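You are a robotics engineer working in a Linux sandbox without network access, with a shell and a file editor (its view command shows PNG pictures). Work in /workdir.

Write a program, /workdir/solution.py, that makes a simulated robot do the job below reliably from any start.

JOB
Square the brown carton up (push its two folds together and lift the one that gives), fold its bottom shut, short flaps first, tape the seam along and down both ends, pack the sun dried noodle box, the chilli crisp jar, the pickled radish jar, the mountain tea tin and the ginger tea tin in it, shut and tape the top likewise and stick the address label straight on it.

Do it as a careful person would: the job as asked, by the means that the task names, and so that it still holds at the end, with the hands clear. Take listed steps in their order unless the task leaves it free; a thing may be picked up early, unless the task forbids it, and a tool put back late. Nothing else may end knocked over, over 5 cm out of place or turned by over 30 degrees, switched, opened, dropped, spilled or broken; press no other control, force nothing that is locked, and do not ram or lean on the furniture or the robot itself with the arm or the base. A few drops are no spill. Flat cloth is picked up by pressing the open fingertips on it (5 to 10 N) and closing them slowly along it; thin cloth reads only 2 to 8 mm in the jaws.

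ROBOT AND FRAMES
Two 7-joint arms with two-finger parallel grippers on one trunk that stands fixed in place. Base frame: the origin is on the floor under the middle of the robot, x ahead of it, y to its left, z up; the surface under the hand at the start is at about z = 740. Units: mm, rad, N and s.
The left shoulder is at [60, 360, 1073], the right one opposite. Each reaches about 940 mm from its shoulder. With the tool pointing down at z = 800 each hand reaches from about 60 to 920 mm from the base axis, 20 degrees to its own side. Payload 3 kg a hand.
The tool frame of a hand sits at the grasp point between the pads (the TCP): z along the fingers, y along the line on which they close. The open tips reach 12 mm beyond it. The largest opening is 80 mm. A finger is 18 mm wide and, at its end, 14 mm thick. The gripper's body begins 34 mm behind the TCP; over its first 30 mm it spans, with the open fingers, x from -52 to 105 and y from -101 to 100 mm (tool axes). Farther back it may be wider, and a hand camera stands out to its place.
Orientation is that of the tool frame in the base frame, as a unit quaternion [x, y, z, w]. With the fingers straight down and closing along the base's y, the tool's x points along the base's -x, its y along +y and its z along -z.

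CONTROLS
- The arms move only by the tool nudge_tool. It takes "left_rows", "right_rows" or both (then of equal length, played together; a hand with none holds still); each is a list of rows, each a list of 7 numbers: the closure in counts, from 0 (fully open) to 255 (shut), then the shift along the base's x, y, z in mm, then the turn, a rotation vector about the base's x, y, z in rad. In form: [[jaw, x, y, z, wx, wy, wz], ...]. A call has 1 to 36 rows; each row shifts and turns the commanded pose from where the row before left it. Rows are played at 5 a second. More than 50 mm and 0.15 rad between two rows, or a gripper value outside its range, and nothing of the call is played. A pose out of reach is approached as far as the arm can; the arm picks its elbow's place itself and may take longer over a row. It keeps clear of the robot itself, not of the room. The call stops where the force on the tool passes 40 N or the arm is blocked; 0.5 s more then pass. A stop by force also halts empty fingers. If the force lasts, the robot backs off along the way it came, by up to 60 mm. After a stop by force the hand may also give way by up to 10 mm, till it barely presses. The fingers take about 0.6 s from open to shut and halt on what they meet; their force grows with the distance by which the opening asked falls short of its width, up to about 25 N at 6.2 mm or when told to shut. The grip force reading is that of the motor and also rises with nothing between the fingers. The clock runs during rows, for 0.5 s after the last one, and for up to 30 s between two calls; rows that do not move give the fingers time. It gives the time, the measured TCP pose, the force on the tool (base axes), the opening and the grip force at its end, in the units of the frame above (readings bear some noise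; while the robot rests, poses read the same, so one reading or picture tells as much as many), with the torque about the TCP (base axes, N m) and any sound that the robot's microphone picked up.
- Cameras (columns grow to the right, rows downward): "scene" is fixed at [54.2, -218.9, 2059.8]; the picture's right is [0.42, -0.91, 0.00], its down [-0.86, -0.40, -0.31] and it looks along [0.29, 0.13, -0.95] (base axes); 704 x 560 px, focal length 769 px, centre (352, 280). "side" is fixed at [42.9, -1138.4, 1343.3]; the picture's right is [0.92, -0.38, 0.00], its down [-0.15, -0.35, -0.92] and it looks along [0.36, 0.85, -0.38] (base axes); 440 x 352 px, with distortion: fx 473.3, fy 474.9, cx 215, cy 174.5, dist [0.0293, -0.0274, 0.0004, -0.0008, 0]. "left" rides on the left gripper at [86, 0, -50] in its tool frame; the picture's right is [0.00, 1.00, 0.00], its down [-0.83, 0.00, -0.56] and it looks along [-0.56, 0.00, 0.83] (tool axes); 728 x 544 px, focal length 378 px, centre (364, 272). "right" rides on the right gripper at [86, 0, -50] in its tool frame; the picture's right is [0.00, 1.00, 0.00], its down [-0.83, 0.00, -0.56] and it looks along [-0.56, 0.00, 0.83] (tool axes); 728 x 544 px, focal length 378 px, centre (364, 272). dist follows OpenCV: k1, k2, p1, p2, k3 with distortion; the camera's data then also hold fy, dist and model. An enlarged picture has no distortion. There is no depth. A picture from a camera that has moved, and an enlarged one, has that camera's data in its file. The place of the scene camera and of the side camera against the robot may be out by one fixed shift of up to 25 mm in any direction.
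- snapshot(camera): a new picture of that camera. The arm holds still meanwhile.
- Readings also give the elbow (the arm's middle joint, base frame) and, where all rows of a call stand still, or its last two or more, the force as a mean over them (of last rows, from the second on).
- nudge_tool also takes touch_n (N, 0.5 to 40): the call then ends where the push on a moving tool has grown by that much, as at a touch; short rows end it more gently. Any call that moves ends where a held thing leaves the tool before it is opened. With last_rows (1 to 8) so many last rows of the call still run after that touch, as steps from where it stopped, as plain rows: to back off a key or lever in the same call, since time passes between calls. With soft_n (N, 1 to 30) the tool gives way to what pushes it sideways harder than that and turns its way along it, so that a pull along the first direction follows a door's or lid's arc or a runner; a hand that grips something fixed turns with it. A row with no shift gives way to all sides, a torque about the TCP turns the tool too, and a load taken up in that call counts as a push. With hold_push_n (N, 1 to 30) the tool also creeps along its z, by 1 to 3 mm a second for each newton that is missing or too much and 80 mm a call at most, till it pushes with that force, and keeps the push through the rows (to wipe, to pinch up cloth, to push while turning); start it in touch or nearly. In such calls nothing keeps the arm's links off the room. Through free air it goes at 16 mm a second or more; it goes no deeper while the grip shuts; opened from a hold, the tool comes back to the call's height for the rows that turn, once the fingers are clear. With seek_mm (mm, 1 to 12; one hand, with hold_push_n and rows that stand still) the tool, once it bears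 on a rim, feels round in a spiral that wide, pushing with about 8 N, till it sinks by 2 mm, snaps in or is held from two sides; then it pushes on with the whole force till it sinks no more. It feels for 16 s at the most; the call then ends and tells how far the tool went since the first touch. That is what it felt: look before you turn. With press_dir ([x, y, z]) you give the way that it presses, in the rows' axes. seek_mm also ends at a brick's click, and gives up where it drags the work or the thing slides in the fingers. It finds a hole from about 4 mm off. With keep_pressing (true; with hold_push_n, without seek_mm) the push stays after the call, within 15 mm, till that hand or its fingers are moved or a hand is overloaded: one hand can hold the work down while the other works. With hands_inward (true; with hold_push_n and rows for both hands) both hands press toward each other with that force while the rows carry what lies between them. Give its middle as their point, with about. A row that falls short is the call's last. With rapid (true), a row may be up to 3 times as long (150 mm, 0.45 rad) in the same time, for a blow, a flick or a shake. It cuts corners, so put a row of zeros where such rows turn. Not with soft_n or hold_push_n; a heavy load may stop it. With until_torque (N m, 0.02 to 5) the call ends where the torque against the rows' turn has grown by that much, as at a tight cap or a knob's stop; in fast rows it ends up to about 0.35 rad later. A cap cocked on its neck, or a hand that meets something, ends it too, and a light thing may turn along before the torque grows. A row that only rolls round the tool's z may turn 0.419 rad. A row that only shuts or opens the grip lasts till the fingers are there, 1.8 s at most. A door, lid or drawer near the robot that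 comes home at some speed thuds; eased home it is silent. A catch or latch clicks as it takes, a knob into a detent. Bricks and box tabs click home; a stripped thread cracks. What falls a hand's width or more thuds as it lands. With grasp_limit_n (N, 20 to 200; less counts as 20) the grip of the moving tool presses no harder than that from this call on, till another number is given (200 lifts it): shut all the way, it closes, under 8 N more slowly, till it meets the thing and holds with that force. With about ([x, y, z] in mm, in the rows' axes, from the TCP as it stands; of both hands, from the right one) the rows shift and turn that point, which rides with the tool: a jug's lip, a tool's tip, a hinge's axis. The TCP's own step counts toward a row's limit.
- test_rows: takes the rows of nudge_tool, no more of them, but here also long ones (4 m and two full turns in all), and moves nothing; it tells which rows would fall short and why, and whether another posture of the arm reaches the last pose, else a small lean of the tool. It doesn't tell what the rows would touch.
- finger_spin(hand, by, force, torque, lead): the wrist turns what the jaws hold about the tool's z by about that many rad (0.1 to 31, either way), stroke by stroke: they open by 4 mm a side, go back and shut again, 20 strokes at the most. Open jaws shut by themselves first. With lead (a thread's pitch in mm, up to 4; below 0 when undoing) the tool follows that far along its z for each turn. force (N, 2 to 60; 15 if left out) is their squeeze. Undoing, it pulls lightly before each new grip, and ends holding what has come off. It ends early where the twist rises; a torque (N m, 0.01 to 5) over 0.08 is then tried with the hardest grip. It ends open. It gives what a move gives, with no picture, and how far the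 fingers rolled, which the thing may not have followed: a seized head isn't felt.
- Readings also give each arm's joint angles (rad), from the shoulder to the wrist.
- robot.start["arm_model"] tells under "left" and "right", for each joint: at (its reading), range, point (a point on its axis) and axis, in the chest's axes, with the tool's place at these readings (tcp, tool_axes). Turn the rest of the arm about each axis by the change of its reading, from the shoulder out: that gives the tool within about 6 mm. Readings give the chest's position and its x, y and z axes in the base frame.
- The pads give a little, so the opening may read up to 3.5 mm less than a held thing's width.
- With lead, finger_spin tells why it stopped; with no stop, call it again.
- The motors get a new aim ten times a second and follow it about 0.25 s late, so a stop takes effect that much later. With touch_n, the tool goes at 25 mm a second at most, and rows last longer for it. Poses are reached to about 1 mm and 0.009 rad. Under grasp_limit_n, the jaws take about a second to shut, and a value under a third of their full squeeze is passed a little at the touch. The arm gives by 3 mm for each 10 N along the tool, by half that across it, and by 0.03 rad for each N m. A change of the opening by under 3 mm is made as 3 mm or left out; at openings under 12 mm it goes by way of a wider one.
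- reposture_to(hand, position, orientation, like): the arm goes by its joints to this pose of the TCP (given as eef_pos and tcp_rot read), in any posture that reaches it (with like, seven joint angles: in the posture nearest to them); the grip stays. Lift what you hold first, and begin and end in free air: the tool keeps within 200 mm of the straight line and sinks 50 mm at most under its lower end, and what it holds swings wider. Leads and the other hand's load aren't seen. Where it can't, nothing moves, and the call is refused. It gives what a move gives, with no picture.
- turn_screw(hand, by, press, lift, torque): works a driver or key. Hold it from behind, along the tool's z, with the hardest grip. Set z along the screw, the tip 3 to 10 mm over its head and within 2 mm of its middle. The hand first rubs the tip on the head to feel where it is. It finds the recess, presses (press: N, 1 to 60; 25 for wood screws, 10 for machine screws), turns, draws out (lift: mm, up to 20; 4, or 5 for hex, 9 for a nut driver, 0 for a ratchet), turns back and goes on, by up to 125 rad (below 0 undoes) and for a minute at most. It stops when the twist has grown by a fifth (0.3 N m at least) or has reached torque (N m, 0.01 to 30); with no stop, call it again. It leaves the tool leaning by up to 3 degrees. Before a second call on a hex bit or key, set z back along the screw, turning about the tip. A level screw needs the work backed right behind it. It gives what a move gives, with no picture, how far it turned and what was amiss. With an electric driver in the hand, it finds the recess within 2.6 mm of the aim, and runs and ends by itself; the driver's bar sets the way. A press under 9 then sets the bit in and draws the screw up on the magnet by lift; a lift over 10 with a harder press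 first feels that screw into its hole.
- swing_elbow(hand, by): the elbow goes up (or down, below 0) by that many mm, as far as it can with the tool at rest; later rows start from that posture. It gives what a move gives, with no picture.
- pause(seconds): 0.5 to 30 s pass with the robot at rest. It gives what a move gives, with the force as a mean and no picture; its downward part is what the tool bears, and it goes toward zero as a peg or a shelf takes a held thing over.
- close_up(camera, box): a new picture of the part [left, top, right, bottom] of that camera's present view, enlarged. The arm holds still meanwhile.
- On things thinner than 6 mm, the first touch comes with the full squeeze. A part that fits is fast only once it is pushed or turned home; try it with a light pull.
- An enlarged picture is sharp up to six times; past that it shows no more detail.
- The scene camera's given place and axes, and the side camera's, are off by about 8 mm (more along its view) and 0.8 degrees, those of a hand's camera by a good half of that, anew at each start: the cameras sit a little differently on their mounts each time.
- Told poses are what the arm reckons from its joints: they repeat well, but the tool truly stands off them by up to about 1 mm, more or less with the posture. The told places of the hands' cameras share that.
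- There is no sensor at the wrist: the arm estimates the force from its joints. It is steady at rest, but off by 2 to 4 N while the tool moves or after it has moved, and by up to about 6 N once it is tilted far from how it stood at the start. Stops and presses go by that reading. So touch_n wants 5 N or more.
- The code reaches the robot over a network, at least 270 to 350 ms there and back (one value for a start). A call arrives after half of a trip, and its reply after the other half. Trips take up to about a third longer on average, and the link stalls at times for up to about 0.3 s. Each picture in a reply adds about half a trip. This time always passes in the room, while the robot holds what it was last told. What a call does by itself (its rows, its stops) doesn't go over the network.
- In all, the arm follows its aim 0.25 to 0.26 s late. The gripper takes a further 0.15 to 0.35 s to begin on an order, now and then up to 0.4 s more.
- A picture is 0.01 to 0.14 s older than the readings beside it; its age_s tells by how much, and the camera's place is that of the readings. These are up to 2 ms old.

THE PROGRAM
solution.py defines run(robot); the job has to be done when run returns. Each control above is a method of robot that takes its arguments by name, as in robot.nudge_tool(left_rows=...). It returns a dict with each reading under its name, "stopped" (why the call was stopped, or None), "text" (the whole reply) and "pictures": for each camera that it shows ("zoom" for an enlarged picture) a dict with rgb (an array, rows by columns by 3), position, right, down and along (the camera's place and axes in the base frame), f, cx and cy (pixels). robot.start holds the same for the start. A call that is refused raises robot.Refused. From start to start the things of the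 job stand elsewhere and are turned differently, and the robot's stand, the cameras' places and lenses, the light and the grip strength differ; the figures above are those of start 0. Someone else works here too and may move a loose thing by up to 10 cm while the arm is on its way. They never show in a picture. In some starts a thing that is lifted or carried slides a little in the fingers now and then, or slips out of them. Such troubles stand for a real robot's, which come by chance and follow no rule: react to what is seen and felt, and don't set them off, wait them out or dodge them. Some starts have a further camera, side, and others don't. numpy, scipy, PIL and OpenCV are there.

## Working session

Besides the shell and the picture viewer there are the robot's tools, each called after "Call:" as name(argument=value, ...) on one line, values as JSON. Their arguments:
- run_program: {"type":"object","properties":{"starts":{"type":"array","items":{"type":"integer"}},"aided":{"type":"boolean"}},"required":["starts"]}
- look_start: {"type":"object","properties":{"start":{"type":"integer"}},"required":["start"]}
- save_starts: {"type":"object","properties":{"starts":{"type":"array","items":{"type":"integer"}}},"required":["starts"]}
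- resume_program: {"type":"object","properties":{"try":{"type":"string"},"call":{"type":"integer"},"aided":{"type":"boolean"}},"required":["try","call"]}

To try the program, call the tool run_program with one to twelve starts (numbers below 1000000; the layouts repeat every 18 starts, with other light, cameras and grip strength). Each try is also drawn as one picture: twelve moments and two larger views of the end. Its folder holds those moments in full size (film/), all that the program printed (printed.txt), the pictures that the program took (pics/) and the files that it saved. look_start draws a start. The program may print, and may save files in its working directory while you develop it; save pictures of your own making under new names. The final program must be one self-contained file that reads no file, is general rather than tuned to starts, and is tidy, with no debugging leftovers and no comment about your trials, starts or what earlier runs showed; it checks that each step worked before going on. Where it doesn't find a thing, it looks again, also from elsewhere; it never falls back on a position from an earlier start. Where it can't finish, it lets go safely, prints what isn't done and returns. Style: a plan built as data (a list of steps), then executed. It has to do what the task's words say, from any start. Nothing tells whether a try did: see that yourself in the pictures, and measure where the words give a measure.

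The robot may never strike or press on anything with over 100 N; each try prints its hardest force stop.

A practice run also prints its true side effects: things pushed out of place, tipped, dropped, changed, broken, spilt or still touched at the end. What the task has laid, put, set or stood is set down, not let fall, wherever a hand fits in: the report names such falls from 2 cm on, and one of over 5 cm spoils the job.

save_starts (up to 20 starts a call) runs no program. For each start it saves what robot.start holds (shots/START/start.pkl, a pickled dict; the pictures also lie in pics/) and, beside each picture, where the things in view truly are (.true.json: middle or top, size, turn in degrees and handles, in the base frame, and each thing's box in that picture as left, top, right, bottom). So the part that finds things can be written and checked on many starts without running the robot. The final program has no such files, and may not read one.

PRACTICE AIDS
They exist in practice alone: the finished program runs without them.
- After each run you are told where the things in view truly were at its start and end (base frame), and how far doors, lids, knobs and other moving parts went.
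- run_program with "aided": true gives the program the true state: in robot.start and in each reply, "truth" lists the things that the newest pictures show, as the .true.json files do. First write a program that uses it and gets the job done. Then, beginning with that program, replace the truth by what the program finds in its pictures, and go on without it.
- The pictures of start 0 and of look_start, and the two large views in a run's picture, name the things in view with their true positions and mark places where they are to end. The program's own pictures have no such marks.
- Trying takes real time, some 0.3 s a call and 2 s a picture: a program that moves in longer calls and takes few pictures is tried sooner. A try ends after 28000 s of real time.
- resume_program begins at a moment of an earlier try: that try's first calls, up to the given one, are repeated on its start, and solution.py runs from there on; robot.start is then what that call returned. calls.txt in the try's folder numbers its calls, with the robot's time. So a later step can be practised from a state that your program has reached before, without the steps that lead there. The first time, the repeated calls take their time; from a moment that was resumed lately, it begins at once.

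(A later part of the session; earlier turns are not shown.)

```bash
cd /workdir; cat src/a_core.py src/b_arm.py src/c_rig.py
```

```text
"""Sets up a flat carton, packs it, tapes it and labels it with two arms. Units: mm, N, degrees."""
import math
from itertools import takewhile
from typing import NamedTuple

import cv2
import numpy as np
from scipy.spatial.transform import Rotation

X, Y, Z = np.eye(3)
HANDS = ('left', 'right')
OTHER = {'left': 'right', 'right': 'left'}
SIDE = {'left': 1, 'right': -1}
TABLE = 740.0
HIGH = 1090.0                       # height at which the hands travel


class Trouble(Exception):
    """A step did not work."""


class OutOfReach(Trouble):
    """The arms have no way to do something, and did not try."""


# ---------------------------------------------------------------- geometry

def vec(*values):
    return np.array(values, float)


def unit(v):
    return np.asarray(v, float) / np.linalg.norm(v)


def cos_sin(angle):
    return math.cos(math.radians(angle)), math.sin(math.radians(angle))


def shift(x=0.0, y=0.0, z=0.0):
    T = np.eye(4)
    T[:3, 3] = x, y, z
    return T


def turn(axis, angle):
    T = np.eye(4)
    T[:3, :3] = Rotation.from_rotvec(unit(axis) * math.radians(angle)).as_matrix()
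    return T


def stand(x, y, yaw, z=TABLE):
    return shift(x, y, z) @ turn(Z, yaw)


def axes(z, x):
    """The orientation whose z axis is z and whose x axis is nearest to x."""
    z = unit(z)
    x = unit(x - z * np.dot(x, z))
    T = np.eye(4)
    T[:3, :3] = np.column_stack([x, np.cross(z, x), z])
    return T


def touch(place, orientation, part=(0, 0, 0)):
    """The tool pose that brings the tool's point `part` to `place`."""
    return shift(*place) @ orientation @ shift(*-vec(*part))


def apply(T, points):
    return np.asarray(points, float) @ T[..., :3, :3].swapaxes(-1, -2) + (T[:3, 3] if T.ndim == 2 else T[..., None, :3, 3])


def yaw_of(T):
    return math.degrees(math.atan2(-T[0, 1], T[1, 1]))


def wrap(angle, period=360):
    return (angle + period / 2) % period - period / 2


def raised(T, height=HIGH):
    return shift(z=max(0, height - T[2, 3])) @ T


def difference(a, b):
    return b[:3, 3] - a[:3, 3], Rotation.from_matrix(b[:3, :3] @ a[:3, :3].T).as_rotvec()


def distance(a, b):
    """How far apart two poses are, with 100 mm for each radian."""
    move, spin = difference(a, b)
    return np.linalg.norm(move) + 100 * np.linalg.norm(spin)


def blend(a, b, share):
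    move, spin = difference(a, b)
    T = shift(*(a[:3, 3] + move * share))
    T[:3, :3] = Rotation.from_rotvec(spin * share).as_matrix() @ a[:3, :3]
    return T


def row_count(a, b, step, spin_step):
    move, spin = difference(a, b)
    return max(1, math.ceil(max(np.linalg.norm(move) / step, np.linalg.norm(spin) / spin_step) - 1e-6))


def filled(ways, step, spin_step):
    """Equally long lists of poses for each hand, with poses between them so that no step is longer than given."""
    out = {hand: [way[0]] for hand, way in ways.items()}
    for goals in list(zip(*ways.values()))[1:]:
        starts = [way[-1] for way in out.values()]
        n = max(row_count(a, b, step, spin_step) for a, b in zip(starts, goals))
        for way, a, b in zip(out.values(), starts, goals):
            way += [blend(a, b, k / n) for k in range(1, n + 1)]
    return out


DOWN = axes(-Z, -X)                 # fingers down, closing along y, camera toward the robot


def box_distance(box, centres, radii=0):
    """Distances from spheres to a box, given as (pose, half sizes), or a drum, given as (pose, (radius, half height))."""
    local = apply(np.linalg.inv(box[0]), centres)
    if len(box[1]) == 2:
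        local = np.stack([np.hypot(local[..., 0], local[..., 1]), local[..., 2]], -1)
    outside = np.abs(local) - box[1]
    return np.linalg.norm(np.maximum(outside, 0), axis=-1) + np.minimum(outside.max(-1), 0) - radii


def cloud(box):
    """Spheres (rows of centre and radius) that stand in for a box or a drum."""
    pose, half = box
    if len(half) == 2:
        return np.array([[*apply(pose, (0, 0, z)), half[0]] for z in (-half[1] / 2, half[1] / 2)])
    grid = np.stack(np.meshgrid(*[np.linspace(-h, h, int(h / 12) + 2) for h in half]), -1).reshape(-1, 3)
    return np.c_[apply(pose, grid), np.zeros(len(grid))]


def gap(boxes, spheres):
    return min([box_distance(box, spheres[:, :3], spheres[:, 3]).min() for box in boxes], default=np.inf)


# ---------------------------------------------------------------- the arms' kinematics and outline

def beads(a, b, radius, count):
    return [np.r_[vec(*a) + (vec(*b) - vec(*a)) * t, radius] for t in np.linspace(0, 1, count)]


HAND_BODY = np.array(beads((0, -80, -54), (0, 80, -54), 21, 9) + beads((0, -76, -78), (0, 76, -78), 25, 7)
                     + beads((-38, 0, -55), (-38, 0, -68), 17, 2) + beads((96, 0, -57), (104, 0, -61), 20, 2)
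                     + beads((0, 0, -219), (0, 0, -137), 45, 3) + [[58, 0, -125, 28]])
LINK_BEADS = 21                     # the first spheres of an outline belong to the links, the rest to the hand


def fingers(opening):
    return [bead for side in (-1, 1) for bead in beads((0, side * (opening / 2 + 6), 4), (0, side * (opening / 2 + 12), -26), 9, 3)]


class Arm:
    """Works on whole batches of joint vectors."""

    def __init__(self, model, chest):
        self.zero, self.limits = np.array(model['at']), np.array(model['range'])
        self.axis = np.array([unit(a) for a in model['axis']])
        self.shoulder = np.add(model['point'][0], chest)
        self.link = np.diff(np.vstack([model['point'], model['tcp']]), axis=0)
        self.tool = Rotation.from_matrix(np.array(model['tool_axes']).T).as_matrix()
        self.cross = np.array([np.cross(np.eye(3), a) for a in self.axis])
        self.cross2 = self.cross @ self.cross

    def forward(self, q):
        """Gives the tool's place and orientation and each joint's place and axis."""
        angle = (q - self.zero)[..., None, None]
        joint = np.eye(3) + np.sin(angle) * self.cross + (1 - np.cos(angle)) * self.cross2
        R, places, directions = np.eye(3), [np.broadcast_to(self.shoulder, q.shape[:-1] + (3,))], []
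        for i in range(7):
            R = R @ joint[..., i, :, :]
            directions.append(R @ self.axis[i])
            places.append(places[-1] + R @ self.link[i])
        return places[-1], R @ self.tool, np.stack(places[:-1], -2), np.stack(directions, -2)

    def solve(self, q, pose, rounds):
        middle, half = self.limits.mean(1), np.ptp(self.limits, axis=1) / 2
        for k in range(rounds + 1):
            p, R, places, directions = self.forward(q)
            error = np.concatenate([(pose[..., :3, 3] - p) / 300,
                                    Rotation.from_matrix(pose[..., :3, :3] @ R.swapaxes(1, 2)).as_rotvec()], -1)
            if k == rounds:
                return q, 300 * np.linalg.norm(error, axis=1)
            J = np.concatenate([np.cross(directions, p[:, None] - places) / 300, directions], -1)
            W = np.clip(1.02 - ((q - middle) / half) ** 6, 0.02, 1)[..., None] * J
            dq = (W @ np.linalg.solve(J.swapaxes(1, 2) @ W + 1e-4 * np.eye(6), error[..., None]))[..., 0]
            q = np.clip(q + dq * np.minimum(1, 0.4 / (np.abs(dq).max(1, keepdims=True) + 1e-9)), *self.limits.T)

    def follow(self, q, poses):
        """Joint paths along the poses from each of q, and how far (rad) they stay from limits and singular postures."""
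        path, margin = [], np.inf
        for k in range(poses.shape[-3]):
            before = q
            q, error = self.solve(q, poses[..., k, :, :], 3 if k else 25)
            free = np.minimum(q - self.limits[:, 0], self.limits[:, 1] - q).min(-1)
            free = np.minimum(free, np.minimum(np.abs(q[:, 5]) + 0.1, q[:, 3] - 0.5))
            if k:
                free = np.minimum(free, 0.9 - np.abs(q - before).max(-1))
            margin = np.minimum(margin, free - np.maximum(error - 0.5, 0) / 10)
            path.append(q)
        return np.stack(path, 1), margin

    def outline(self, q, load):
        """Spheres (centres, radii) round the links, the hand and what it holds."""
        p, R, places, directions = self.forward(q)
        elbow, wrist, a4, a5, a6 = places[..., 3, :], places[..., 4, :], *np.moveaxis(directions[..., 3:6, :], -2, 0)
        fore = a5 * np.sign((a5 * (wrist - elbow)).sum(-1, keepdims=True))
        links = [(places[..., 0, :], places[..., 2, :], 62, 5), (elbow - 45 * a4, elbow + 45 * a4, 60, 3),
                 (wrist - 354 * fore, wrist - 234 * fore, 57, 3),
                 (wrist - 194 * fore + 45 * a6, wrist - 64 * fore + 82 * a6, 40, 4),
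                 (wrist - 5 * a6, wrist + 82 * a6, 48, 3), (wrist, p - 207 * R[..., 2], 46, 3)]
        hand = np.vstack([HAND_BODY, *load])
        centres = np.stack([a + (b - a) * t for a, b, _, n in links for t in np.linspace(0, 1, n)], -2)
        centres = np.concatenate([centres, p[..., None, :] + hand[:, :3] @ R.swapaxes(-1, -2)], -2)
        return centres, np.r_[[r for _, _, r, n in links for _ in range(n)], hand[:, 3]]

    def seeds(self, count):
        low, high = vec(-1, -0.5, -0.8, 1.2, -2.4, 0.6, -3.0), vec(1, 0.8, 0.8, 2.6, 2.4, 2.2, 1.6)
        return np.random.default_rng(0).uniform(low, high, (count, 7))


def arm_room(a, b):
    """A score for the room between two outlines. The hands may come nearer to each other than the links."""
    gaps = np.linalg.norm(a[0][..., :, None, :] - b[0][..., None, :, :], axis=-1) - a[1][:, None] - b[1]
    hands = gaps[..., LINK_BEADS:, LINK_BEADS:].min((-1, -2))
    links = np.minimum(gaps[..., :LINK_BEADS, :].min((-1, -2)), gaps[..., :LINK_BEADS].min((-1, -2)))
    return np.minimum(hands / 40, links / 150)


# ---------------------------------------------------------------- moving

GENTLE, FIRM = 20, 200                # limits of the grip


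class Move(NamedTuple):
    ways: dict                      # for one or both hands, equally long lists of poses or of (pose, opening)
    step: float = 45                # the longest row
    width: tuple = None             # the openings between which the jaws must then hold something
    sound: str = None               # what must be heard during it
    unless: str = None              # it is left out if this was heard during the move before
    touch: float = None             # the force at which it ends early
    guard: float = None             # the force at which it has met something and fails
    push: float = None              # the force with which the fingers bear down during it
    squeeze: float = None           # the hardest grip from here on
    stay: bool = False              # only the jaws move, wherever the move before has left the hand
    wait: float = 0                 # seconds to hold still afterwards
    slack: float = 0                # by how much the arm may fall short of its end
    joints: dict = {}               # the postures in which hands begin, if they have to travel here first


def go(hand, *points, **options):
    return Move({hand: points}, **options)


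def both(place, *values, **options):
    """A move of both hands through place(hand, value) for each value."""
    return Move({hand: [place(hand, value) for value in values] for hand in HANDS}, **options)


def pose_of(point):
    return point[0] if isinstance(point, tuple) else point


def strokes(moves):
    """Equally long lists of the poses through which the moves lead each hand."""
    now = {hand: pose_of(way[0]) for move in moves[::-1] for hand, way in move.ways.items()}
    ways = {hand: [] for move in moves for hand in move.ways}
    for move in moves:
        count = len(next(iter(move.ways.values())))
        for k in range(count - 1, -1, -3)[::-1]:
            now.update({hand: pose_of(way[k]) for hand, way in move.ways.items()})
            for hand in ways:
                ways[hand].append(now[hand])
    return {hand: [pose_of(next(m.ways[hand][0] for m in moves if hand in m.ways))] + way for hand, way in ways.items()}


def sweep(moves, loads={}):
    """Spheres that fill the room through which the moves lead the hands and what they hold."""
    tracks, bodies = {}, {}
    for move in moves:
        for hand, way in move.ways.items():
            for point in way:
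                if isinstance(point, tuple) or hand not in bodies:
                    bodies[hand] = np.vstack([HAND_BODY, fingers(point[1] if isinstance(point, tuple) else 0),
                                              *loads.get(hand, ())])
                tracks.setdefault(hand, []).append(np.c_[apply(pose_of(point), bodies[hand][:, :3]), bodies[hand][:, 3]])
    return np.vstack([np.linspace(a, b, int(np.abs(b - a).max() / 15) + 2)[1:].reshape(-1, 4)
                      for track in tracks.values() for a, b in zip(track[:1] + track, track)])


PARKED = {hand: shift(310, 550 * SIDE[hand], HIGH + 80) @ DOWN for hand in HANDS}
PARKED_JOINTS = vec(0, -0.9, 0, 2.7, 0, 1.4, 0)
SHOULDER_ROOM = 160                 # the robot lets no arm come nearer to the other one's shoulder
WORK = ('table', 'flat', 'carton')


class Rig:
    """The robot, with the poses and openings that its hands were last told."""

    def __init__(self, robot):
        self.robot, self.now = robot, robot.start
        self.arms = {h: Arm(robot.start['arm_model'][h], robot.start['chest position']) for h in HANDS}
        self.aim = {h: self.pose(h) for h in HANDS}
        self.jaws = {h: 80 for h in HANDS}
        self.loads = {}                             # spheres round what a hand holds
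        self.heard = ''                             # during the last move
        self.busy = None                            # the hand that must stay where it is
        self.things = {'table': [(shift(z=TABLE - 500), (3000, 3000, 510))],       # boxes that the arms avoid
                       'trunk': [(shift(-360), (200, 150, 3000))]
                       + [(shift(50, 360 * SIDE[h], 640), (85, 85, 300)) for h in HANDS]}

    def pose(self, hand):
        T = shift(*self.now[hand + '_eef_pos'])
        T[:3, :3] = Rotation.from_quat(self.now[hand + '_tcp_rot']).as_matrix()
        return T

    def joints(self, hand):
        return np.array(self.now[hand + '_joint angles'])

    def force(self, hand):
        return np.array(self.now[hand + '_force'])

    def width(self, hand):
        return self.now[hand + '_grip_width']

    def outline(self, hand, joints=None):
        return self.arms[hand].outline(self.joints(hand) if joints is None else joints, self.loads.get(hand, ()))

    def boxes(self, without=()):
        return [box for name, boxes in self.things.items() if name not in without for box in boxes]

    def nudge(self, move):
        """Plays one move. False if it ended at a touch."""
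        if move.unless and move.unless in self.heard:
            return True
        rows, aim = {h: [] for h in move.ways}, dict(self.aim)
        for points in zip(*move.ways.values()):
            goals = {}
            for hand, point in zip(rows, points):
                goals[hand], self.jaws[hand] = point if isinstance(point, tuple) else (point, self.jaws[hand])
                if move.push:
                    goals[hand] = shift(z=aim[hand][2, 3] - goals[hand][2, 3]) @ goals[hand]
                if move.stay:
                    goals[hand] = aim[hand]
            n = max(row_count(aim[h], goals[h], move.step, 0.14) for h in rows)
            for hand in rows:
                closure = round(255 * (1 - self.jaws[hand] / 80))
                rows[hand] += [[closure] + (np.concatenate(difference(aim[hand], goals[hand])) / n).tolist()] * n
            aim.update(goals)
        forces = {'touch_n': move.touch or move.guard, 'hold_push_n': move.push, 'grasp_limit_n': move.squeeze}
        options = {name: force for name, force in forces.items() if force}
        self.heard, stop = '', None
        for first in range(0, max(map(len, rows.values())), 36):
            self.now = self.robot.nudge_tool(**{h + '_rows': rows[h][first:first + 36] for h in rows}, **options)
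            self.heard += ''.join(line for line in self.now['text'].splitlines() if line.startswith('heard'))
            stop = self.now['stopped'] or next((why for why in ('out of reach', 'other arm') if why in self.now['text']), None)
            if stop:
                break
        self.aim = {h: self.pose(h) for h in HANDS} if stop or move.push else aim
        near = not self.now['stopped'] and all(distance(self.aim[h], aim[h]) < move.slack for h in rows)
        if stop and not near and not (move.touch and 'as much as was asked' in stop):
            raise Trouble(stop)
        if move.width and not all(move.width[0] < self.width(h) < move.width[1] for h in rows):
            raise Trouble('the jaws do not hold what they should')
        if move.sound and move.sound not in self.heard:
            raise Trouble('no %s was heard' % move.sound)
        for _ in range(math.ceil(move.wait / 30)):
            self.now = self.robot.pause(seconds=min(move.wait, 30))
        return not stop

    def rehearse(self, moves):
        """Asks the robot whether its arms can follow the moves from where they are."""
        ways = strokes([Move({hand: [self.aim[hand]] for hand in strokes(moves)})] + moves)
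        while len(next(iter(ways.values()))) > 37:
            detours = [[distance(a, b) + distance(b, c) - distance(a, c) for a, b, c in zip(way, way[1:], way[2:])]
                       for way in ways.values()]
            for way in ways.values():
                del way[1 + np.argmin(np.sum(detours, axis=0))]
        verdict = self.robot.test_rows(**{hand + '_rows': [[0, *np.concatenate(difference(a, b)).tolist()]
                                                           for a, b in zip(way, way[1:])] for hand, way in ways.items()})['text']
        if 'fall short' in verdict:
            raise OutOfReach(verdict)

    def rise(self, hand):
        if self.aim[hand][2, 3] < HIGH - 60:
            self.nudge(go(hand, raised(self.aim[hand])))

    def route(self, hand, goal, other):
        """A way through free air to these joint angles, past the other arm's outline: (score, joint angles on it)."""
        arm, here = self.arms[hand], self.joints(hand)
        for spread, count in ((0, 1), (0.35, 60), (0.7, 200)):
            via = (here + goal) / 2 + np.random.default_rng(0).normal(0, spread, (count, 7))
            via = np.clip(via, *(arm.limits + [0.15, -0.15]).T)
            paths = np.concatenate([np.linspace(here, via, 9, axis=1)[:, 1:], np.linspace(via, goal, 9, axis=1)[:, 1:]], 1)
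            room = np.minimum(self.room(hand, paths[:, :-1], True), arm_room(self.outline(hand, paths[:, :-1]), other).min(1))
            score = np.minimum(room, 0.6) - 0.02 * np.abs(np.diff(paths, axis=1)).sum((1, 2)) + 0.02 * np.abs(goal - here).sum()
            if score.max() > 0.45:
                break
        return score.max(), paths[np.argmax(score)]

    def travel(self, hand, pose, goal):
        """Goes to the pose, which the joint angles `goal` reach, in hops that keep the arm on a clear route."""
        score, path = self.route(hand, goal, self.outline(OTHER[hand]))
        if score < 0:
            raise OutOfReach('no clear way for the %s arm' % hand)
        for k, joints in enumerate(path):
            last = k == len(path) - 1
            corner = k == 7 and not np.allclose(2 * joints, path[6] + path[8])
            if last or corner or np.abs(path[k + 1] - self.joints(hand)).max() > 0.9:
                place, R = (pose[:3, 3], pose[:3, :3]) if last else self.arms[hand].forward(joints)[:2]
                try:
                    self.now = self.robot.reposture_to(hand=hand, position=place.tolist(), like=joints.tolist(),
                                                       orientation=Rotation.from_matrix(R).as_quat().tolist())
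                except self.robot.Refused as refusal:
                    if last:
                        raise OutOfReach(str(refusal))
                self.aim[hand] = self.pose(hand)
                if self.now['stopped']:
                    raise Trouble(self.now['stopped'])

    def park(self, hand):
        self.rise(hand)
        if np.linalg.norm(difference(self.aim[hand], PARKED[hand])[0]) > 10:
            self.travel(hand, PARKED[hand], self.arms[hand].solve(PARKED_JOINTS[None], PARKED[hand], 20)[0][0])

    def room(self, hand, paths, carried=False):
        """A score for the room that joint paths leave between the things and the links, or the whole arm."""
        centres, radii = self.outline(hand, paths)
        count = None if carried else LINK_BEADS
        shoulder = shift(*self.arms[OTHER[hand]].shoulder), (SHOULDER_ROOM, SHOULDER_ROOM)
        gaps = np.min([box_distance(box, centres[..., :count, :], radii[:count]).min(1) for box in self.boxes() + [shoulder]], axis=0)
        return (gaps / np.where(np.arange(gaps.shape[1]) < LINK_BEADS, 100, 60)).min(1)

    def postures(self, hand, stroke):
        """The best few distinct joint paths along the stroke, and their scores: over 0 is feasible, 0.6 is easy."""
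        arm = self.arms[hand]
        paths, margin = arm.follow(np.vstack([self.joints(hand), arm.seeds(39 * (hand != self.busy))]), np.array(stroke))
        twist = 0.03 * np.abs(paths[..., [0, 2]]).max(1).sum(1) + 0.015 * np.abs(paths[..., 4]).max(1)
        good = np.argsort(-margin)[:max(1, (margin > 0).sum())]
        paths, score = paths[good], np.minimum(margin[good], 0.6)
        score = np.minimum(score, self.room(hand, paths)) + 0.05 - twist[good]
        keep = []
        for i in np.argsort(-score):
            if len(keep) < 6 and all(np.abs(paths[i, 0] - paths[k, 0]).max() > 0.3 for k in keep):
                keep.append(i)
        return paths[keep], score[keep]

    def rate(self, moves, touching=WORK, floor=-np.inf):
        """The score of the moves and the joint angles to begin them with. Gives up on scores under `floor`."""
        clear, options = (gap(self.boxes(touching), sweep(moves, self.loads)) - 2) / 40, {}
        if clear <= floor:
            return clear, None
        for hand, stroke in filled(strokes(moves), 70, 0.3).items():
            paths, scores = options[hand] = self.postures(hand, stroke)
            if scores[0] <= floor:
                return scores[0], None
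        if len(options) == 1:
            if OTHER[hand] == self.busy:
                scores = np.minimum(scores, arm_room(self.outline(hand, paths), self.outline(self.busy)).min(1))
            return min(clear, scores.max()), {hand: paths[np.argmax(scores), 0]}
        first = list(takewhile(lambda move: list(move.ways) == list(moves[0].ways)[:1], moves))
        alone = len(*filled(strokes(first), 70, 0.3).values()) - 1 if first else 0
        (left, left_scores), (right, right_scores) = options['left'], options['right']
        room = arm_room(self.outline('left', left[:, None, alone::2]), self.outline('right', right[None, :, alone::2]))
        room, scores = room.min(-1), np.minimum.outer(left_scores, right_scores)
        score = np.minimum(scores, room)
        i, k = np.unravel_index(np.argmax(score + 0.05 * (room + np.add.outer(left_scores, right_scores))), score.shape)
        return min(clear, score[i, k]), {'left': left[i, 0], 'right': right[k, 0]}

    def choose(self, variants, touching=WORK, floor=-np.inf, enough=0.35):
        """Of several lists of moves, the best one: (score, index, joint angles)."""
        best = floor, None, None
        for index, moves in enumerate(variants):
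            score, joints = self.rate(moves, touching, best[0])
            if score > best[0]:
                best = score, index, joints
            if best[0] >= enough:
                break
        return best

    def prepare(self, variants, touching=WORK):
        """The best variant's index and moves. The first move of each hand tells the posture to travel into."""
        _, index, joints = self.choose(variants, touching, 0)
        if index is None:
            raise OutOfReach('the arms cannot reach their work')
        joints.pop(self.busy, None)
        return index, [move._replace(joints={h: joints.pop(h) for h in move.ways if h in joints}) for move in variants[index]]

    def play(self, moves):
        waiting = {hand for move in moves for hand in move.joints}
        for k, move in enumerate(moves):
            for hand, joints in move.joints.items():
                other = OTHER[hand]
                self.rise(hand)
                if other != self.busy and (other in waiting or all(other not in m.ways for m in moves)):
                    self.park(other)
                self.travel(hand, pose_of(move.ways[hand][0]), joints)
                waiting.remove(hand)
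                if not waiting and len(moves) > k + 2:
                    self.rehearse(moves[k:])
            self.nudge(move)

    def perform(self, variants, touching=WORK):
        self.play(self.prepare(variants, touching)[1])
```

```bash
cd /workdir; cat src/g_job.py src/i_run.py
```

```text
# ---------------------------------------------------------------- what is known about the work

BODIES = {name: [(shift(z=KINDS[name].size[2]), KINDS[name].size['jar' in name:])] for name in GOODS}
BODIES.update({
    'gun': [(shift(z=29), (50, 29)), (shift(-125, -27.3, 29), (65, 13, 17)), (shift(75, -45, 29), (40, 28, 29))],
    'label': [(shift(33, 0, 37.5), (60, 60, 37.5)), (shift(z=74), (50, 31, 1))],
    'leaflet': [(shift(48, 0, 133) @ turn(Y, 20), (5, 210, 141))],
    'flat': [(shift(z=7), (118, 169, 7))]})
STRAIGHT = (0, 0, 0, 0)             # angles of the left, right, far and near flaps


def bodies(name, pose):
    return [(pose @ offset, half) for offset, half in BODIES[name]]


def is_standing(carton):
    return carton[2, 2] > 0.5


def carton_boxes(carton, flaps):
    if not is_standing(carton):
        return [(carton, (74, 104, 119))]
    height = carton[2, 3] - TABLE
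    return [(carton @ shift(z=-height) @ offset, half) for offset, half in standing_boxes(height, *flaps)]


def filling(boxes):
    return np.vstack([cloud(box) for box in boxes])


def lying_at(pose):
    return stand(*pose[:2, 3], yaw_of(pose), TABLE + 74) @ turn(Y, -90)


def look_pose(target, bearing, elevation, range_):
    """The tool pose from which the hand's camera looks at the target."""
    c, s = cos_sin(elevation)
    camera = shift(*target) @ turn(Z, bearing) @ shift(-range_ * c, 0, range_ * s)
    return camera @ turn(Y, elevation - 56) @ DOWN @ shift(-86, 0, 50)


class Task(NamedTuple):
    """Something to be done on the carton."""
    variants: object                # gives the lists of moves that would do it, for a pose of the carton
    flaps: tuple = STRAIGHT         # the most room that the flaps take meanwhile
    touching: tuple = WORK
    loads: dict = {}


class Held(NamedTuple):
    hand: str
    name: str
    way_back: list


class Job:
    def __init__(self, robot):
        self.rig, self.eyes = Rig(robot), Eyes()
        self.at = {}                                # the poses of the things on the table
        self.table = self.half_width = None
        self.bench = None                           # where the flat is to be squared up
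        self.carton, self.flaps = None, STRAIGHT
        self.bound = []                             # the pose that it is being brought to, if any
        self.shut = False                           # whether its bottom is taped
        self.skew = 0                               # of its walls, when it was last seen lying
        self.views = []                             # the last ones that showed it
        self.pinch = None                           # the hand that holds the label, and the side of its camera
        self.barred = []                            # poses of the carton at which the present step was out of reach
        self.held = None                            # a hand, the thing that it holds, and moves that put it back

    def note(self, name, pose):
        self.at[name], self.rig.things[name] = pose, bodies(name, pose)

    def forget(self, name):
        del self.at[name], self.rig.things[name]

    def note_carton(self, pose, flaps):
        self.carton, self.flaps, self.rig.things['carton'] = pose, tuple(flaps), carton_boxes(pose, flaps)

    @property
    def goods(self):
        return [name for name in GOODS if name in self.at]

    def on_table(self, points):
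        return apply(np.linalg.inv(self.table), points)

    def inset(self, points):
        """How far the outermost of the points lies inside the table's near and side edges."""
        x, y, _ = self.on_table(points).T
        return min(x.min(), self.half_width - np.abs(y).max())

    # ------------------------------------------------------------ looking

    def snap(self, hand):
        return View(hand, self.rig.robot.snapshot(camera=hand)['pictures'][hand])

    def look(self, hand, poses):
        """A view from the first of the poses that is easy to reach, as a list; empty if none can be reached."""
        if self.pinch and hand in self.pinch:
            return []
        try:
            self.rig.perform([[go(hand, (pose, 80))] for pose in poses], ())
        except OutOfReach:
            return []
        return [self.snap(hand)]

    def look_round(self, target, bearing=50, range_=430):
        """A view of the target from each hand. Things that have been moved meanwhile are noted."""
        views = [view for hand in HANDS for view in self.look(hand, [
            look_pose(target, -SIDE[hand] * (bearing + aside), elevation, range_)
            for elevation in (56, 68) for aside in (0, -15, 15, -30, 30)])]
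        for name in [name for name in GOODS + ('gun', 'label') if name in self.at]:
            self.track(views, name, 30)
        return views

    def seek(self, views, name, frame, size):
        """Seeks a thing before the leaflet and apart from the things that are known."""
        def allowed(points):
            before = apply(np.linalg.inv(self.at['leaflet']), points)
            free = (before[..., 0] < -15) | (np.abs(before[..., 1]) > 225)
            for other in set(self.at) & {'gun', *GOODS} - {name}:
                apart = 200 if other == 'gun' and name in GOODS[1:] else 42
                free &= np.linalg.norm(points[..., :2] - self.at[other][:2, 3], axis=-1) > apart
            return free
        return find(self.eyes, views, name, frame, size, allowed)

    def track(self, views, name, least=0):
        """Notes where the thing is now, if that is at least so far from its last place. False if it isn't seen."""
        sight = self.seek(views, name, self.at[name], 2 * [140 + 1.3 * np.abs(KINDS[name].parts[0][:, :2]).max()])
        moved = distance(sight.pose, self.at[name])
        seen = sight.support > (0.3 if moved < 20 else 0.6)
        if seen and moved >= least:
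            self.note(name, sight.pose)
        return seen

    def see(self, name):
        """Looks at a thing from both hands, and from elsewhere till they show it."""
        views = []
        for bearing in (50, 20, 80):
            views += self.look_round(self.at[name][:3, 3], bearing, 430 if name in ('flat', 'gun') else 330)
            if self.track(views[-2:], name) or self.track(views, name):
                return self.at[name]
        raise Trouble('the %s is not to be seen' % name)

    def fit_carton(self, views, pose, flaps):
        if is_standing(pose):
            shape, further, doubt = standing_parts(pose[2, 3] - TABLE), flaps, [5] * 4
        else:
            shape, further, doubt = lying_parts(self.shut), [0], [30]
        return find_carton(self.eyes, views, shape, np.r_[pose[:2, 3], yaw_of(pose), further], np.r_[30, 30, 15, doubt])

    def see_carton(self, flaps, poses=None):
        """Notes how the carton stands or lies, which should be like one of the poses, and how its flaps lean."""
        views, poses = [], poses or [self.carton]
        for bearing, range_ in ((50, 430), (25, 480), (75, 480)):
            views += self.look_round(vec(*np.mean(poses, axis=0)[:2, 3], TABLE + 90), bearing, range_)
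            sight, pose = max(((self.fit_carton(views, pose, flaps), pose) for pose in poses), key=lambda fit: fit[0].support)
            if sight.support > 0.5:
                self.views, self.bound = views, []
                if is_standing(pose):
                    return self.note_carton(stand(*sight.values[:3], pose[2, 3]), sight.values[3:])
                self.skew = sight.values[3]
                return self.note_carton(lying_at(sight.pose), STRAIGHT)
        raise Trouble('the carton is not to be seen as it should be')

    def bring(self, moves, goal, flaps=STRAIGHT):
        """Plays moves that bring the carton to the goal, and looks where they left it."""
        try:
            self.rig.play(moves)
        except Trouble as trouble:
            self.bound = [] if isinstance(trouble, OutOfReach) else [goal]
            raise
        self.note_carton(goal, flaps)
        self.see_carton(flaps)

    def approach(self, name, plan, options, touching=WORK):
        """Hovers over a thing till a look confirms its place. Gives the best option and the rest of its moves."""
        for _ in range(4):
            planned = self.at[name]
            index, moves = self.rig.prepare([plan(planned, *option) for option in options], touching + (name,))
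            self.rig.play(moves[:2])
            if not self.track([self.snap(*moves[0].ways)], name):
                self.see(name)
            elif distance(planned, self.at[name]) < 10:
                return options[index], plan(self.at[name], *options[index])[2:]
        raise Trouble('the %s is not to be seen' % name)

    # ------------------------------------------------------------ choosing places for the carton

    def ease(self, tasks, carton, floor, enough):
        """The score of the hardest of the tasks with the carton at that pose."""
        things, loads = dict(self.rig.things), self.rig.loads
        score = enough
        if any(distance(pose, carton) < 20 for pose in self.barred):
            return -1
        for task in tasks:
            self.rig.things['carton'], self.rig.loads = carton_boxes(carton, task.flaps), task.loads
            score = min(score, (gap(self.rig.boxes(task.touching + WORK), filling(self.rig.things['carton'])) - 2) / 40)
            if score > floor:
                score = min(score, self.rig.choose(task.variants(carton), task.touching, floor, score)[0])
            if score <= floor:
                break
        self.rig.things, self.rig.loads = things, loads
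        return score

    def station(self, tasks, near, later=()):
        """A pose on the table, not far from the given one, at which the tasks are easy, if possible the later ones too."""
        poses = [stand(x, y, yaw, near[2, 3]) for x in range(380, 800, 20) for y in range(-360, 60, 25)
                 for yaw in np.arange(-52.5, 50, 7.5)]
        poses = [pose for pose in poses if self.inset(apply(pose, [(-72, 0, 0), (0, 104, 0), (0, -104, 0)])) > 8]
        poses.sort(key=lambda pose: distance(pose, near))
        for wanted, candidates, floor in [([*later, *tasks], poses[:200], 0.13)] * bool(later) + [(tasks, poses[::2], 0)]:
            best = floor, None
            for count, pose in enumerate(candidates):
                if best[1] is not None and best[0] >= 0.24 - 0.0006 * count:
                    break
                score = self.ease(wanted, pose, best[0], 0.24)
                best = (score, pose) if score > best[0] else best
            if best[1] is not None:
                return best[1]
        raise OutOfReach('there is no place for the carton where the arms can work on it')

    def stage(self, tasks, near, least=0, harder=()):
        """Brings the standing carton to where the tasks are easy, unless they score over `least` where it is."""
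        for limit in (least, least / 2, 0):
            if self.ease(tasks, self.carton, limit, 0.15) > limit:
                return
            if max(self.flaps) > -25:
                continue
            carried = Task(lambda goal: carries(self.carton, goal), self.flaps)
            goal = self.station(tasks + [carried], stand(*near, self.carton[2, 3]), harder)
            self.bring(self.rig.prepare(carried.variants(goal))[1], goal, self.flaps)

    def do(self, task):
        try:
            self.rig.perform(task.variants(self.carton), task.touching)
        except OutOfReach:
            self.barred.append(self.carton)
            raise

    # ------------------------------------------------------------ letting go

    def put_back(self):
        self.rig.perform([self.held.way_back], tuple(self.rig.things))
        self.held, self.rig.loads = None, {}

    def withdraw(self):
        """Takes the hands off the work, whatever they were doing."""
        rig = self.rig
        if self.held:
            hand, name, _ = self.held
            rig.nudge(go(hand, rig.aim[hand], wait=1))
            if rig.jaws[hand] or rig.width(hand) < 15:
                self.note(name, stand(*rig.aim[hand][:2, 3], yaw_of(self.at[name])))
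                self.held, rig.loads = None, {}
        for hand in HANDS:
            here = rig.aim[hand]
            if not (self.held and hand == self.held.hand) and rig.jaws[hand] == 0 and rig.width(hand) > 1:
                rig.nudge(go(hand, (here, rig.width(hand) + 10), squeeze=FIRM))
                rig.nudge(go(hand, here @ shift(z=-40), step=10, slack=40))
        for hand in HANDS[::-1] * 2:
            try:
                rig.park(hand)
            except Trouble:
                continue
        if self.held:
            self.put_back()

    def review(self):
        """Looks what a failed step has done to the carton."""
        if self.carton is not None:
            self.see_carton(self.flaps, [self.carton] + self.bound)


def attempt(job, text, step, *arguments):
    """Tries a step up to four times, taking the hands off the work after each failure."""
    job.barred = []
    for failures in range(4):
        try:
            if failures:
                job.review()
            step(job, *arguments)
            return True
        except (Trouble, job.rig.robot.Refused) as trouble:
            print('could not %s: %s' % (text, trouble))
        try:
            job.withdraw()
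        except (Trouble, job.rig.robot.Refused) as trouble:
            print('could not take the hands away: %s' % trouble)
    return False


def run(robot):
    job = Job(robot)
    for done, entry in enumerate(PLAN):
        if not attempt(job, *entry):
            print('not done: ' + '; '.join(text for text, *_ in PLAN[done:]))
            return
```

```bash
cd /workdir; cat src/e_carton.py
```

```text
# ---------------------------------------------------------------- moves on the carton. Its frame has the origin in
# the middle of the walls, x across the seam and away from the robot, y along the seam, z toward the flaps at hand

BOTTOM_UP, UPRIGHT = TABLE + 119, TABLE + 50        # height of that origin
LID = 52                                            # outer face of the shut flaps
ACROSS = axes(-Z, Y)                                # fingers down, closing across the seam
CARD = (1.5, 8)                                     # what the jaws read on a flap


def placed(frame, moves):
    """The moves, given in the frame's axes, in those of the base."""
    def place(point):
        return (frame @ point[0], point[1]) if isinstance(point, tuple) else frame @ point
    return [move._replace(ways={h: [place(p) for p in way] for h, way in move.ways.items()}) for move in moves]


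def from_above(moves):
    """The moves, with each hand coming down from the travelling height and going up to it again."""
    ways, out = strokes(moves), []
    for move in moves:
        fresh = {h: [raised(ways[h][0])] for h in move.ways if all(h not in m.ways for m in out)}
        out += [Move(fresh), move] if fresh else [move]
    return out + [go(hand, raised(way[-1])) for hand, way in ways.items()]


def clear_of_table(carton, foot, head, gap):
    """The carton's pose, moved up or down till its lowest edge is `gap` over the table."""
    lowest = min(apply(carton, (x, 0, z))[2] for x in (-74, 74) for z in (-foot, head))
    return shift(z=TABLE + gap - lowest) @ carton


def square_up(flat):
    """The hands push the flat's two folds together and lift the right one; then the right hand hooks over it and
    bends the walls well past upright, so that they spring back square. Angles are those of the short walls."""
    def left_fold(angle):
        return flat @ shift(0, 170 - 100 * (cos_sin(40)[0] - cos_sin(np.clip(angle, 40, 90))[0]))

    def right_fold(angle, inward, down):
        c, s = cos_sin(angle)
        return vec(0, -200 - 140 * c - 4 * s + inward, 4 + 140 * s - down)

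    def stop(angle, press):
        (c, s), tilt = cos_sin(angle), np.interp(angle, (15, 55), (0, 12))
        pose = touch((0, 0, np.interp(angle, (30, 60), (2, 5)) + 16 * cos_sin(tilt)[1]), turn(X, -tilt) @ ACROSS, (-8, 0, 12))
        knuckles = apply(pose, [(-52, 0, -42), (-52, 0, -80)]) - 4 * Z
        return left_fold(angle) @ shift(0, max(4 * s, *(4 - knuckles @ (0, s, c)) / s) - press) @ pose

    def prise(hand, stage):
        angle, press = stage[:2]
        pose = stop(angle, press) if hand == 'left' else left_fold(angle) @ touch(
            right_fold(angle, press, np.interp(angle, (2, 60), (7, 10))), ACROSS, (8, 0, 12))
        return shift(z=sum(stage[2:])) @ pose, 0

    def hook(angle, inward, down=1):
        return left_fold(angle) @ touch(right_fold(angle, inward, down - 4), turn(X, 15) @ DOWN, (0, -30, -4))

    def opening(hand, angle):
        press = np.interp(angle, (12, 27), (4, 2))
        return stop(angle, press) if hand == 'left' else hook(angle, press, np.interp(angle, (88, 102), (1, 5)))

    return from_above([
        both(prise, (2, -7, 80)), both(prise, (2, -7, 20)), both(prise, (2, -7), step=5, guard=15), both(prise, (2, 9.5), step=1.5),
        both(prise, *[(a, np.interp(a, (6, 14, 25), (9.5, 4.5, 2.5))) for a in range(3, 41)]),
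        go('right', prise('right', (40, -4)), prise('right', (20, -14)), prise('right', (20, -14, 90)), step=10),
        go('right', (hook(12, -12, -70), 64), hook(12, -12, -10), hook(12, -12), step=20),
        both(opening, *range(12, 103, 3), step=10),
        go('left', stop(102, -15), step=5), go('left', shift(z=150) @ stop(102, -30)),
        go('right', *[hook(a, 0, 5) for a in range(104, 125, 2)], step=10),
        go('right', *[hook(a, 0, 4) for a in np.arange(124.5, 138, 0.5)], touch=8, wait=6),
        go('right', *[hook(a, 0, np.interp(a, (75, 95, 125), (-10, 0, 3))) for a in range(125, 74, -5)], step=10),
        go('right', hook(75, -40, -70), step=20)])


def stand_up(lying, goal, hand, camera, swing):
    """Takes the lying carton by its upper long flap and stands it at the goal with that flap up. The wrist is
    swung away from the camera's side by `swing`."""
    foot, pitch = goal[2, 3] - TABLE, 35

    def rolled(angle):
        return lying @ shift(-74, 0, -foot) @ turn(Y, angle) @ shift(74, 0, foot)

    def on_flap(carton, skew=0):
        return carton @ shift(72, -camera * swing, 100) @ turn(Y, skew) @ turn(X, camera * swing) @ axes(-Z, camera * Y)

    start, end = on_flap(lying, pitch), on_flap(goal)
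    lift = [(on_flap(rolled(a), pitch - a), 7 + 28 * math.tan(math.radians(pitch - a))) for a in range(0, pitch + 1, 5)]
    carry = [on_flap(clear_of_table(blend(rolled(pitch), goal, s), foot, 119, 14)) for s in np.linspace(0, 1, 9)]
    return from_above([go(hand, (shift(*lying[:3, 2] * 30) @ start, 80), step=30), go(hand, start, step=30),
                       go(hand, lift[0]), go(hand, *lift[1:], step=8), go(hand, (lift[-1][0], 0), width=CARD),
                       go(hand, *carry, step=20, width=CARD), go(hand, end, step=4), go(hand, (end, 40))])


def squeezed(start, way, across, opening, leans):
    """Both hands press the sides of their fingers on the ends of the carton at `start` and lead it along the way."""
    def at_end(hand, frame, room, lift=0):
        lean = leans[HANDS.index(hand)]
        return shift(z=lift) @ frame @ shift(across, SIDE[hand] * (114 + room), 33) @ turn(Y, lean) @ axes(-Z, SIDE[hand] * Y)

    return from_above([both(lambda hand, lift: (at_end(hand, start, 18, lift), opening), 90),
                       both(lambda hand, room: at_end(hand, start, room), 18, step=15),
                       both(lambda hand, room: at_end(hand, start, room), -3.5, step=4),
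                       both(lambda hand, frame: at_end(hand, frame, -3.5), *way, step=8),
                       both(lambda hand, room: at_end(hand, way[-1], room), 18 if opening else 45, step=8)])


def carries(carton, goal, grips=((0, 70, 0), (25, 50, 9))):
    way = [shift(z=14) @ blend(carton, goal, s) for s in np.linspace(0, 1, 9)] + [goal]
    return [squeezed(carton, way, across, opening, (lean, lean)) for across, opening, lean in grips]


def tip_over(carton, lying, leans, roll=66):
    """The hands roll the bottom-up carton most of the way; then its edge drags on the table and it turns in the grip."""
    def leaning(angle):
        return lying @ turn(Y, 180) @ shift(74, 0, -48) @ turn(Y, angle - 90) @ shift(-74, 0, 48)

    def slipped(angle):
        return leaning(angle) @ shift(-52, 0, 33) @ turn(Y, roll - angle) @ shift(52, 0, -33)

    ahead = shift(*lying[:3, 2] * 50) @ leaning(roll)
    way = [clear_of_table(blend(carton, ahead, s), 119, LID, 10) for s in np.linspace(0, 1, 13)]
    return squeezed(carton, way + [slipped(a) for a in np.linspace(roll, 90, 7)], -52, 0, leans)


def fold_short_flap(carton, hand, side, peak=108):
    """The shut fingers take a short flap by its free edge and crease it past the flat."""
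    def on_edge(angle, press):
        c, s = cos_sin(angle)
        return shift(-28, side * (102 - 71 * s + 4 * c), 56 + 71 * c + 4 * s - press) @ DOWN

    return from_above(placed(carton, [
        go(hand, (on_edge(0, -7), 0)), go(hand, on_edge(0, 3.5), step=3),
        go(hand, *[on_edge(a, 3.5) for a in np.linspace(0, peak, 19)[1:]], step=8, wait=8),
        go(hand, *[on_edge(a, 0) for a in np.linspace(peak, 45, 6)[1:]], on_edge(45, -70), step=20)]))


def bend_flaps(carton, first, last, far=None, splay=0, wait=0):
    """Both hands push the short flaps, or the long ones with the hand `far` on the far one, from one angle to
    another. Angles count outward from upright. The hands lean away from each other by `splay`."""
    def on_flap(hand, stage):
        angle, lift, back = stage
        flap = turn(Z, 90 * SIDE[hand]) @ shift(102, 0, 44) if far is None else turn(Z, 180 * (hand != far)) @ shift(72, 0, 48)
        (c, s), lean = cos_sin(angle), max(0, 14 - 0.1 * angle)
        on_edge = push * (angle - lean) < 0
        place = (71 if on_edge else 60) * vec(s, 0, c) - 2 * push * vec(c, 0, -s) + vec(-push * back, 0, lift)
        corner = 8 * push * np.sign(cos_sin(angle - lean)[0]), 0, 0 if on_edge else 12
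        return carton @ flap @ touch(place, turn(Y, lean) @ turn(X, -splay * SIDE[far or hand]) @ axes(-Z, X), corner), 0

    push = np.sign(last - first)
    start, release, room = first - 12 * push, last - 30 * push, 9 * (push < 0 and far is None)
    return from_above([both(on_flap, (start, 60, room)), both(on_flap, (start, 0, room), step=20),
                       both(on_flap, *[(a, 0, 0) for a in np.linspace(start, last, 25)], step=10, wait=wait),
                       both(on_flap, *[(a, 0, 0) for a in np.linspace(last, release, 6)[1:]], (release, 50, 0),
                            (max(release, 0), 110, 0), step=15)])


def fold_long_flaps(carton, hand, pitch, far, near, crease):
    """This hand rolls each long flap in by its end, from these angles, while the other holds down what is folded."""
    holder, end = OTHER[hand], SIDE[hand]

    def pinch(side, angle, out=0):
        c, s = cos_sin(pitch)
        return (shift(70 * side, 0, 48) @ turn(Y, -angle * side) @ shift(2 * side, end * (91 + out), 54)
                @ axes(vec(0, -end * c, -s), Z))

    def roll(side, start):
        return [go(hand, (pinch(side, start, 70), 60), step=30), go(hand, pinch(side, start), step=20),
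                go(hand, (pinch(side, start), 0), width=CARD), go(hand, *[pinch(side, a) for a in np.linspace(start, 60, 13)[1:]])]

    def leave(side):
        return [go(hand, (pinch(side, 60), 12)), go(hand, pinch(side, 60, 70), step=15)]

    def on_far_flap(height):
        return touch((36, -60 * end, LID + height), turn(Y, 25) @ DOWN, (-8, 0, 12))

    def on_short_flaps(height):
        return shift(-38, 0, 56 + height) @ DOWN

    def on_both(height, aside=0):
        return shift(aside, -70 * end, 60 + height) @ axes(-Z, -end * Y)

    return from_above(placed(carton, [
        go(holder, (on_short_flaps(60), 80)), go(holder, on_short_flaps(0), step=10), *roll(1, -far),
        go(holder, on_short_flaps(104)), go(holder, (on_far_flap(95), 0), on_far_flap(40)),
        go(holder, on_far_flap(21), step=8), *leave(1), go(holder, on_far_flap(-1), step=6), *roll(-1, -near),
        go(holder, on_far_flap(80), step=30), go(holder, (on_both(85, 10), 80), on_both(68, 10), step=30),
        go(holder, on_both(48, 10), (on_both(40, 5), 66), (on_both(30), 50), step=5, guard=18), *leave(-1),
        go(holder, on_both(-1), step=6, wait=crease), go(holder, on_both(75), step=15)]))


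DROOP = 19                                          # the tape gun sags till its handle lies on the hand's camera
GUN_IN_HAND = turn(Y, DROOP)                        # gun axes: x toward the handle's tail, z toward the plate
GRASP = 75.0                                        # from the roll's middle to the jaws, along the handle
HANDLE = (17, 30)
ROLLER = vec(-103 - GRASP, -34.4, 0)
GUN_BODY = np.array(beads((121, 0, 0), (-2, 0, 0), 19, 6) + beads((-142, -15, -12), (-172, -28, -12), 19, 2)
                    + beads((-142, -15, 12), (-172, -28, 12), 19, 2)
                    + [[30 * math.cos(a) - GRASP, 30 * math.sin(a) + 27, 0, 34] for a in np.arange(6) * math.pi / 3])
GUN_BODY[:, :3] = apply(GUN_IN_HAND, GUN_BODY[:, :3])


def gun_pose(along, height, slope):
    """The roller's axis `along` the pull, which runs toward -y; the handle rises at `slope` over the pull."""
    c, s = cos_sin(slope)
    return touch((0, -along, height), axes(-X, vec(0, -c, s)), ROLLER) @ np.linalg.inv(GUN_IN_HAND)


def holder_pose(along, height, aside=0):
    """One open finger on each long flap; as `aside` goes to 1 the hand turns and leans toward the robot."""
    return shift(0, -along, LID + height) @ turn(Z, 40 * aside) @ turn(X, -25 * aside) @ ACROSS @ shift(-8, 0, -12)


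def gun_grasp(gun, lean, above=0):
    """`gun` has its origin under the roll's middle and its x toward the roller."""
    return gun @ shift(-GRASP, -27.3, 29 + above) @ DOWN @ turn(Y, -lean)


def take_gun(gun, lean):
    grasp = gun_grasp(gun, lean)
    return from_above([go('right', (gun_grasp(gun, lean, 150), 80)),
                       go('right', (gun_grasp(gun, lean, 55), 50)), go('right', grasp, step=15, guard=12),
                       go('right', (grasp, 0), squeeze=GENTLE, width=HANDLE),
                       go('right', gun_grasp(gun, lean, 100), step=10, wait=1.5, width=HANDLE)])


def put_gun(gun, lean):
    """The sagging roller end meets the table first; the gun then levels itself in the jaws as they go down."""
    grasp = gun_grasp(gun, lean, 0.5)
    return from_above([go('right', gun_grasp(gun, lean, 110), step=20), go('right', grasp, step=6),
                       go('right', (grasp, 50)), go('right', gun_grasp(gun, lean, 70), step=15)])


def hold_lid(carton):
    """The left hand presses both long flaps shut and leans out of the gun's way."""
    return placed(carton, [
        go('left', (holder_pose(62, 150), 80)), go('left', holder_pose(62, 70)),
        go('left', holder_pose(62, 40), (holder_pose(62, 25), 64), (holder_pose(62, 8), 50), step=5, guard=20),
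        go('left', *[holder_pose(62, 5 - 6 * s, s) for s in (0, 0.25, 0.5, 0.75, 1)], step=8),
        go('left', holder_pose(62, -5, 1), step=8)])


def lay_tape(carton, first, last):
    """Up one end, along the seam and down the other end, with the handle at slopes from `first` to `last`."""
    def gun(*points, step=4, **options):
        return go('right', *[gun_pose(*point) for point in points], step=step, **options)

    def cut(closer, **options):
        return gun((108 - closer, 10, last), (112 - closer, 10, 40), (112 - closer, 10, 54), step=8, **options)

    def holder(along, height, back=0):
        return shift(-back) @ holder_pose(along, height, 1)

    return placed(carton, [
        gun((-135, 100, 105), step=45), gun((-135, 40, first), (-124, 13, first), step=20),
        gun((-108, 13, first), (-104, 44, first), step=3, sound='rip'), gun((-121, 46, first), (-121, 68, 105), step=8),
        gun((-88, 68, 99), (-85, 60, 99), (-72, 60, 99)),
        go('left', holder(62, 30), step=10), go('left', holder(40, 38, 130), step=25, slack=35),
        go('left', holder(-20, 50, 150), step=25, slack=35),
        gun((0, 60, 85), (80, 60, 72), step=8, sound='rip'),
        go('left', holder(-65, 35, 100), holder(-65, 25), step=25), go('left', holder(-65, -5), step=6),
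        gun((102, 60, 70), (124, 61, 65)), gun((124, 58, last), (123, 42, last), (118, 34, last), step=15),
        gun((111, 33, last), (108, 11, last), step=3, sound='rip'),
        cut(0), cut(7, unless='snap'), cut(14, unless='snap', sound='snap'),
        gun((140, 10, 45), (160, 130, 65), step=20), go('left', holder(-65, 60), step=15)])


# ---------------------------------------------------------------- moves on the goods

def drag(hand, start, end, spread):
    """The fingertips bear down on a thing's top, at the pose `start`, and slide it over the table."""
    way = [blend(start, end, share) for share in np.linspace(0, 1, 5)]
    return from_above([go(hand, (shift(z=80) @ start, 80)), go(hand, (shift(z=2) @ start, spread), step=15),
                       go(hand, *[start] * 8, push=6), go(hand, *way, step=5, push=6), go(hand, shift(z=60) @ end, step=15)])


def pick(hand, grasp, width):
    return [go(hand, (shift(z=110) @ grasp, 80)), go(hand, (shift(z=55) @ grasp, width + 13), step=30),
            go(hand, grasp, step=10, guard=10), go(hand, (grasp, 0), squeeze=GENTLE, width=(width - 7, width + 4))]


def set_down(hand, release, width, height, aside=(0, 0)):
    """The thing comes down `aside` of its place at first, to pass its neighbour."""
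    entry, held = shift(*aside, 32) @ release, (width - 7, width + 4)
    return [go(hand, raised(entry, height), step=20, width=held), go(hand, entry, shift(z=16) @ release, step=5, guard=14, width=held),
            go(hand, shift(z=-1) @ release, step=2, touch=8), go(hand, (release, width + 5), stay=True),
            go(hand, shift(z=60) @ release, step=10, squeeze=FIRM), go(hand, (shift(z=130) @ release, 80))]


def transfer(hand, grasp, width, out, height, release, aside):
    """Picks up a thing of that width, draws it `out`, carries it with the TCP at that height and sets it down."""
    free = shift(*out, 3) @ grasp
    return from_above(pick(hand, grasp, width) + [go(hand, free, step=4), go(hand, raised(free, height), step=20)]
                      + set_down(hand, release, width, height, aside))


# ---------------------------------------------------------------- moves on the label. Its frame has x along it, toward
# the feeder; the fingers pinch the near end and point along the label, sloping down by `pitch`

def label_pinch(along, height, pitch, camera):
    c, s = cos_sin(pitch)
    return touch((along, 0, height), axes(vec(c, 0, -s), camera * Y), (0, 0, 12))


def peel_label(label, hand, camera):
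    def pinch(back=0, up=0):
        return label @ label_pinch(-39 - back, 74 + up, 37, camera)

    return from_above([go(hand, (pinch(55, 90), 80)), go(hand, (pinch(40), 36), step=20), go(hand, pinch(), step=5, guard=10),
                       go(hand, (pinch(), 0)), go(hand, pinch(-36, 70), step=3), go(hand, pinch(-20, 130), step=10)])


LABEL_BODY = np.array(beads((0, 0, 45), (0, 0, 75), 32, 2))


def lay_label(place, hand, camera):
    """The free end meets the lid first and the rest bends down after it; the other hand holds it as the fingers slide off."""
    def pinch(height, back=0):
        return label_pinch(50 - math.sqrt(86 ** 2 - min(height, 66) ** 2) - back, height, 45, camera)

    def press(height):
        return touch((30 + max(0, height - 10), 0, height), turn(Y, 28) @ axes(-Z, X), (8, 0, 12))

    other = OTHER[hand]
    return from_above(placed(place, [
        go(hand, (pinch(140), 0)), go(hand, pinch(85), step=15), go(hand, *[pinch(h) for h in range(67, 15, -3)], step=4),
        go(other, (press(75), 22)), go(other, press(10), step=15), go(other, press(-6), step=1.5, touch=6),
        go(hand, (pinch(17), 12)), go(hand, pinch(17, 28), step=2), go(hand, pinch(70, 70), step=15),
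        go(other, press(10), press(75), step=15)]))


def press_label(label, hand, yaw):
    """The fingertips dab the label down from its middle outward, along its centre and then along its edges."""
    def over(along, height):
        return label @ stand(along, 0, yaw, height + 12) @ DOWN

    dabs = [over(along, height) for along in (0, -20, -40, 20, 40) for height in (6, 1, -4, -4, -4, 6)]
    return from_above([go(hand, (over(0, 60), 0)), go(hand, over(0, 6), step=10, guard=10), go(hand, *dabs, step=10),
                       go(hand, (dabs[0], 32)), go(hand, *dabs, step=10)])
```

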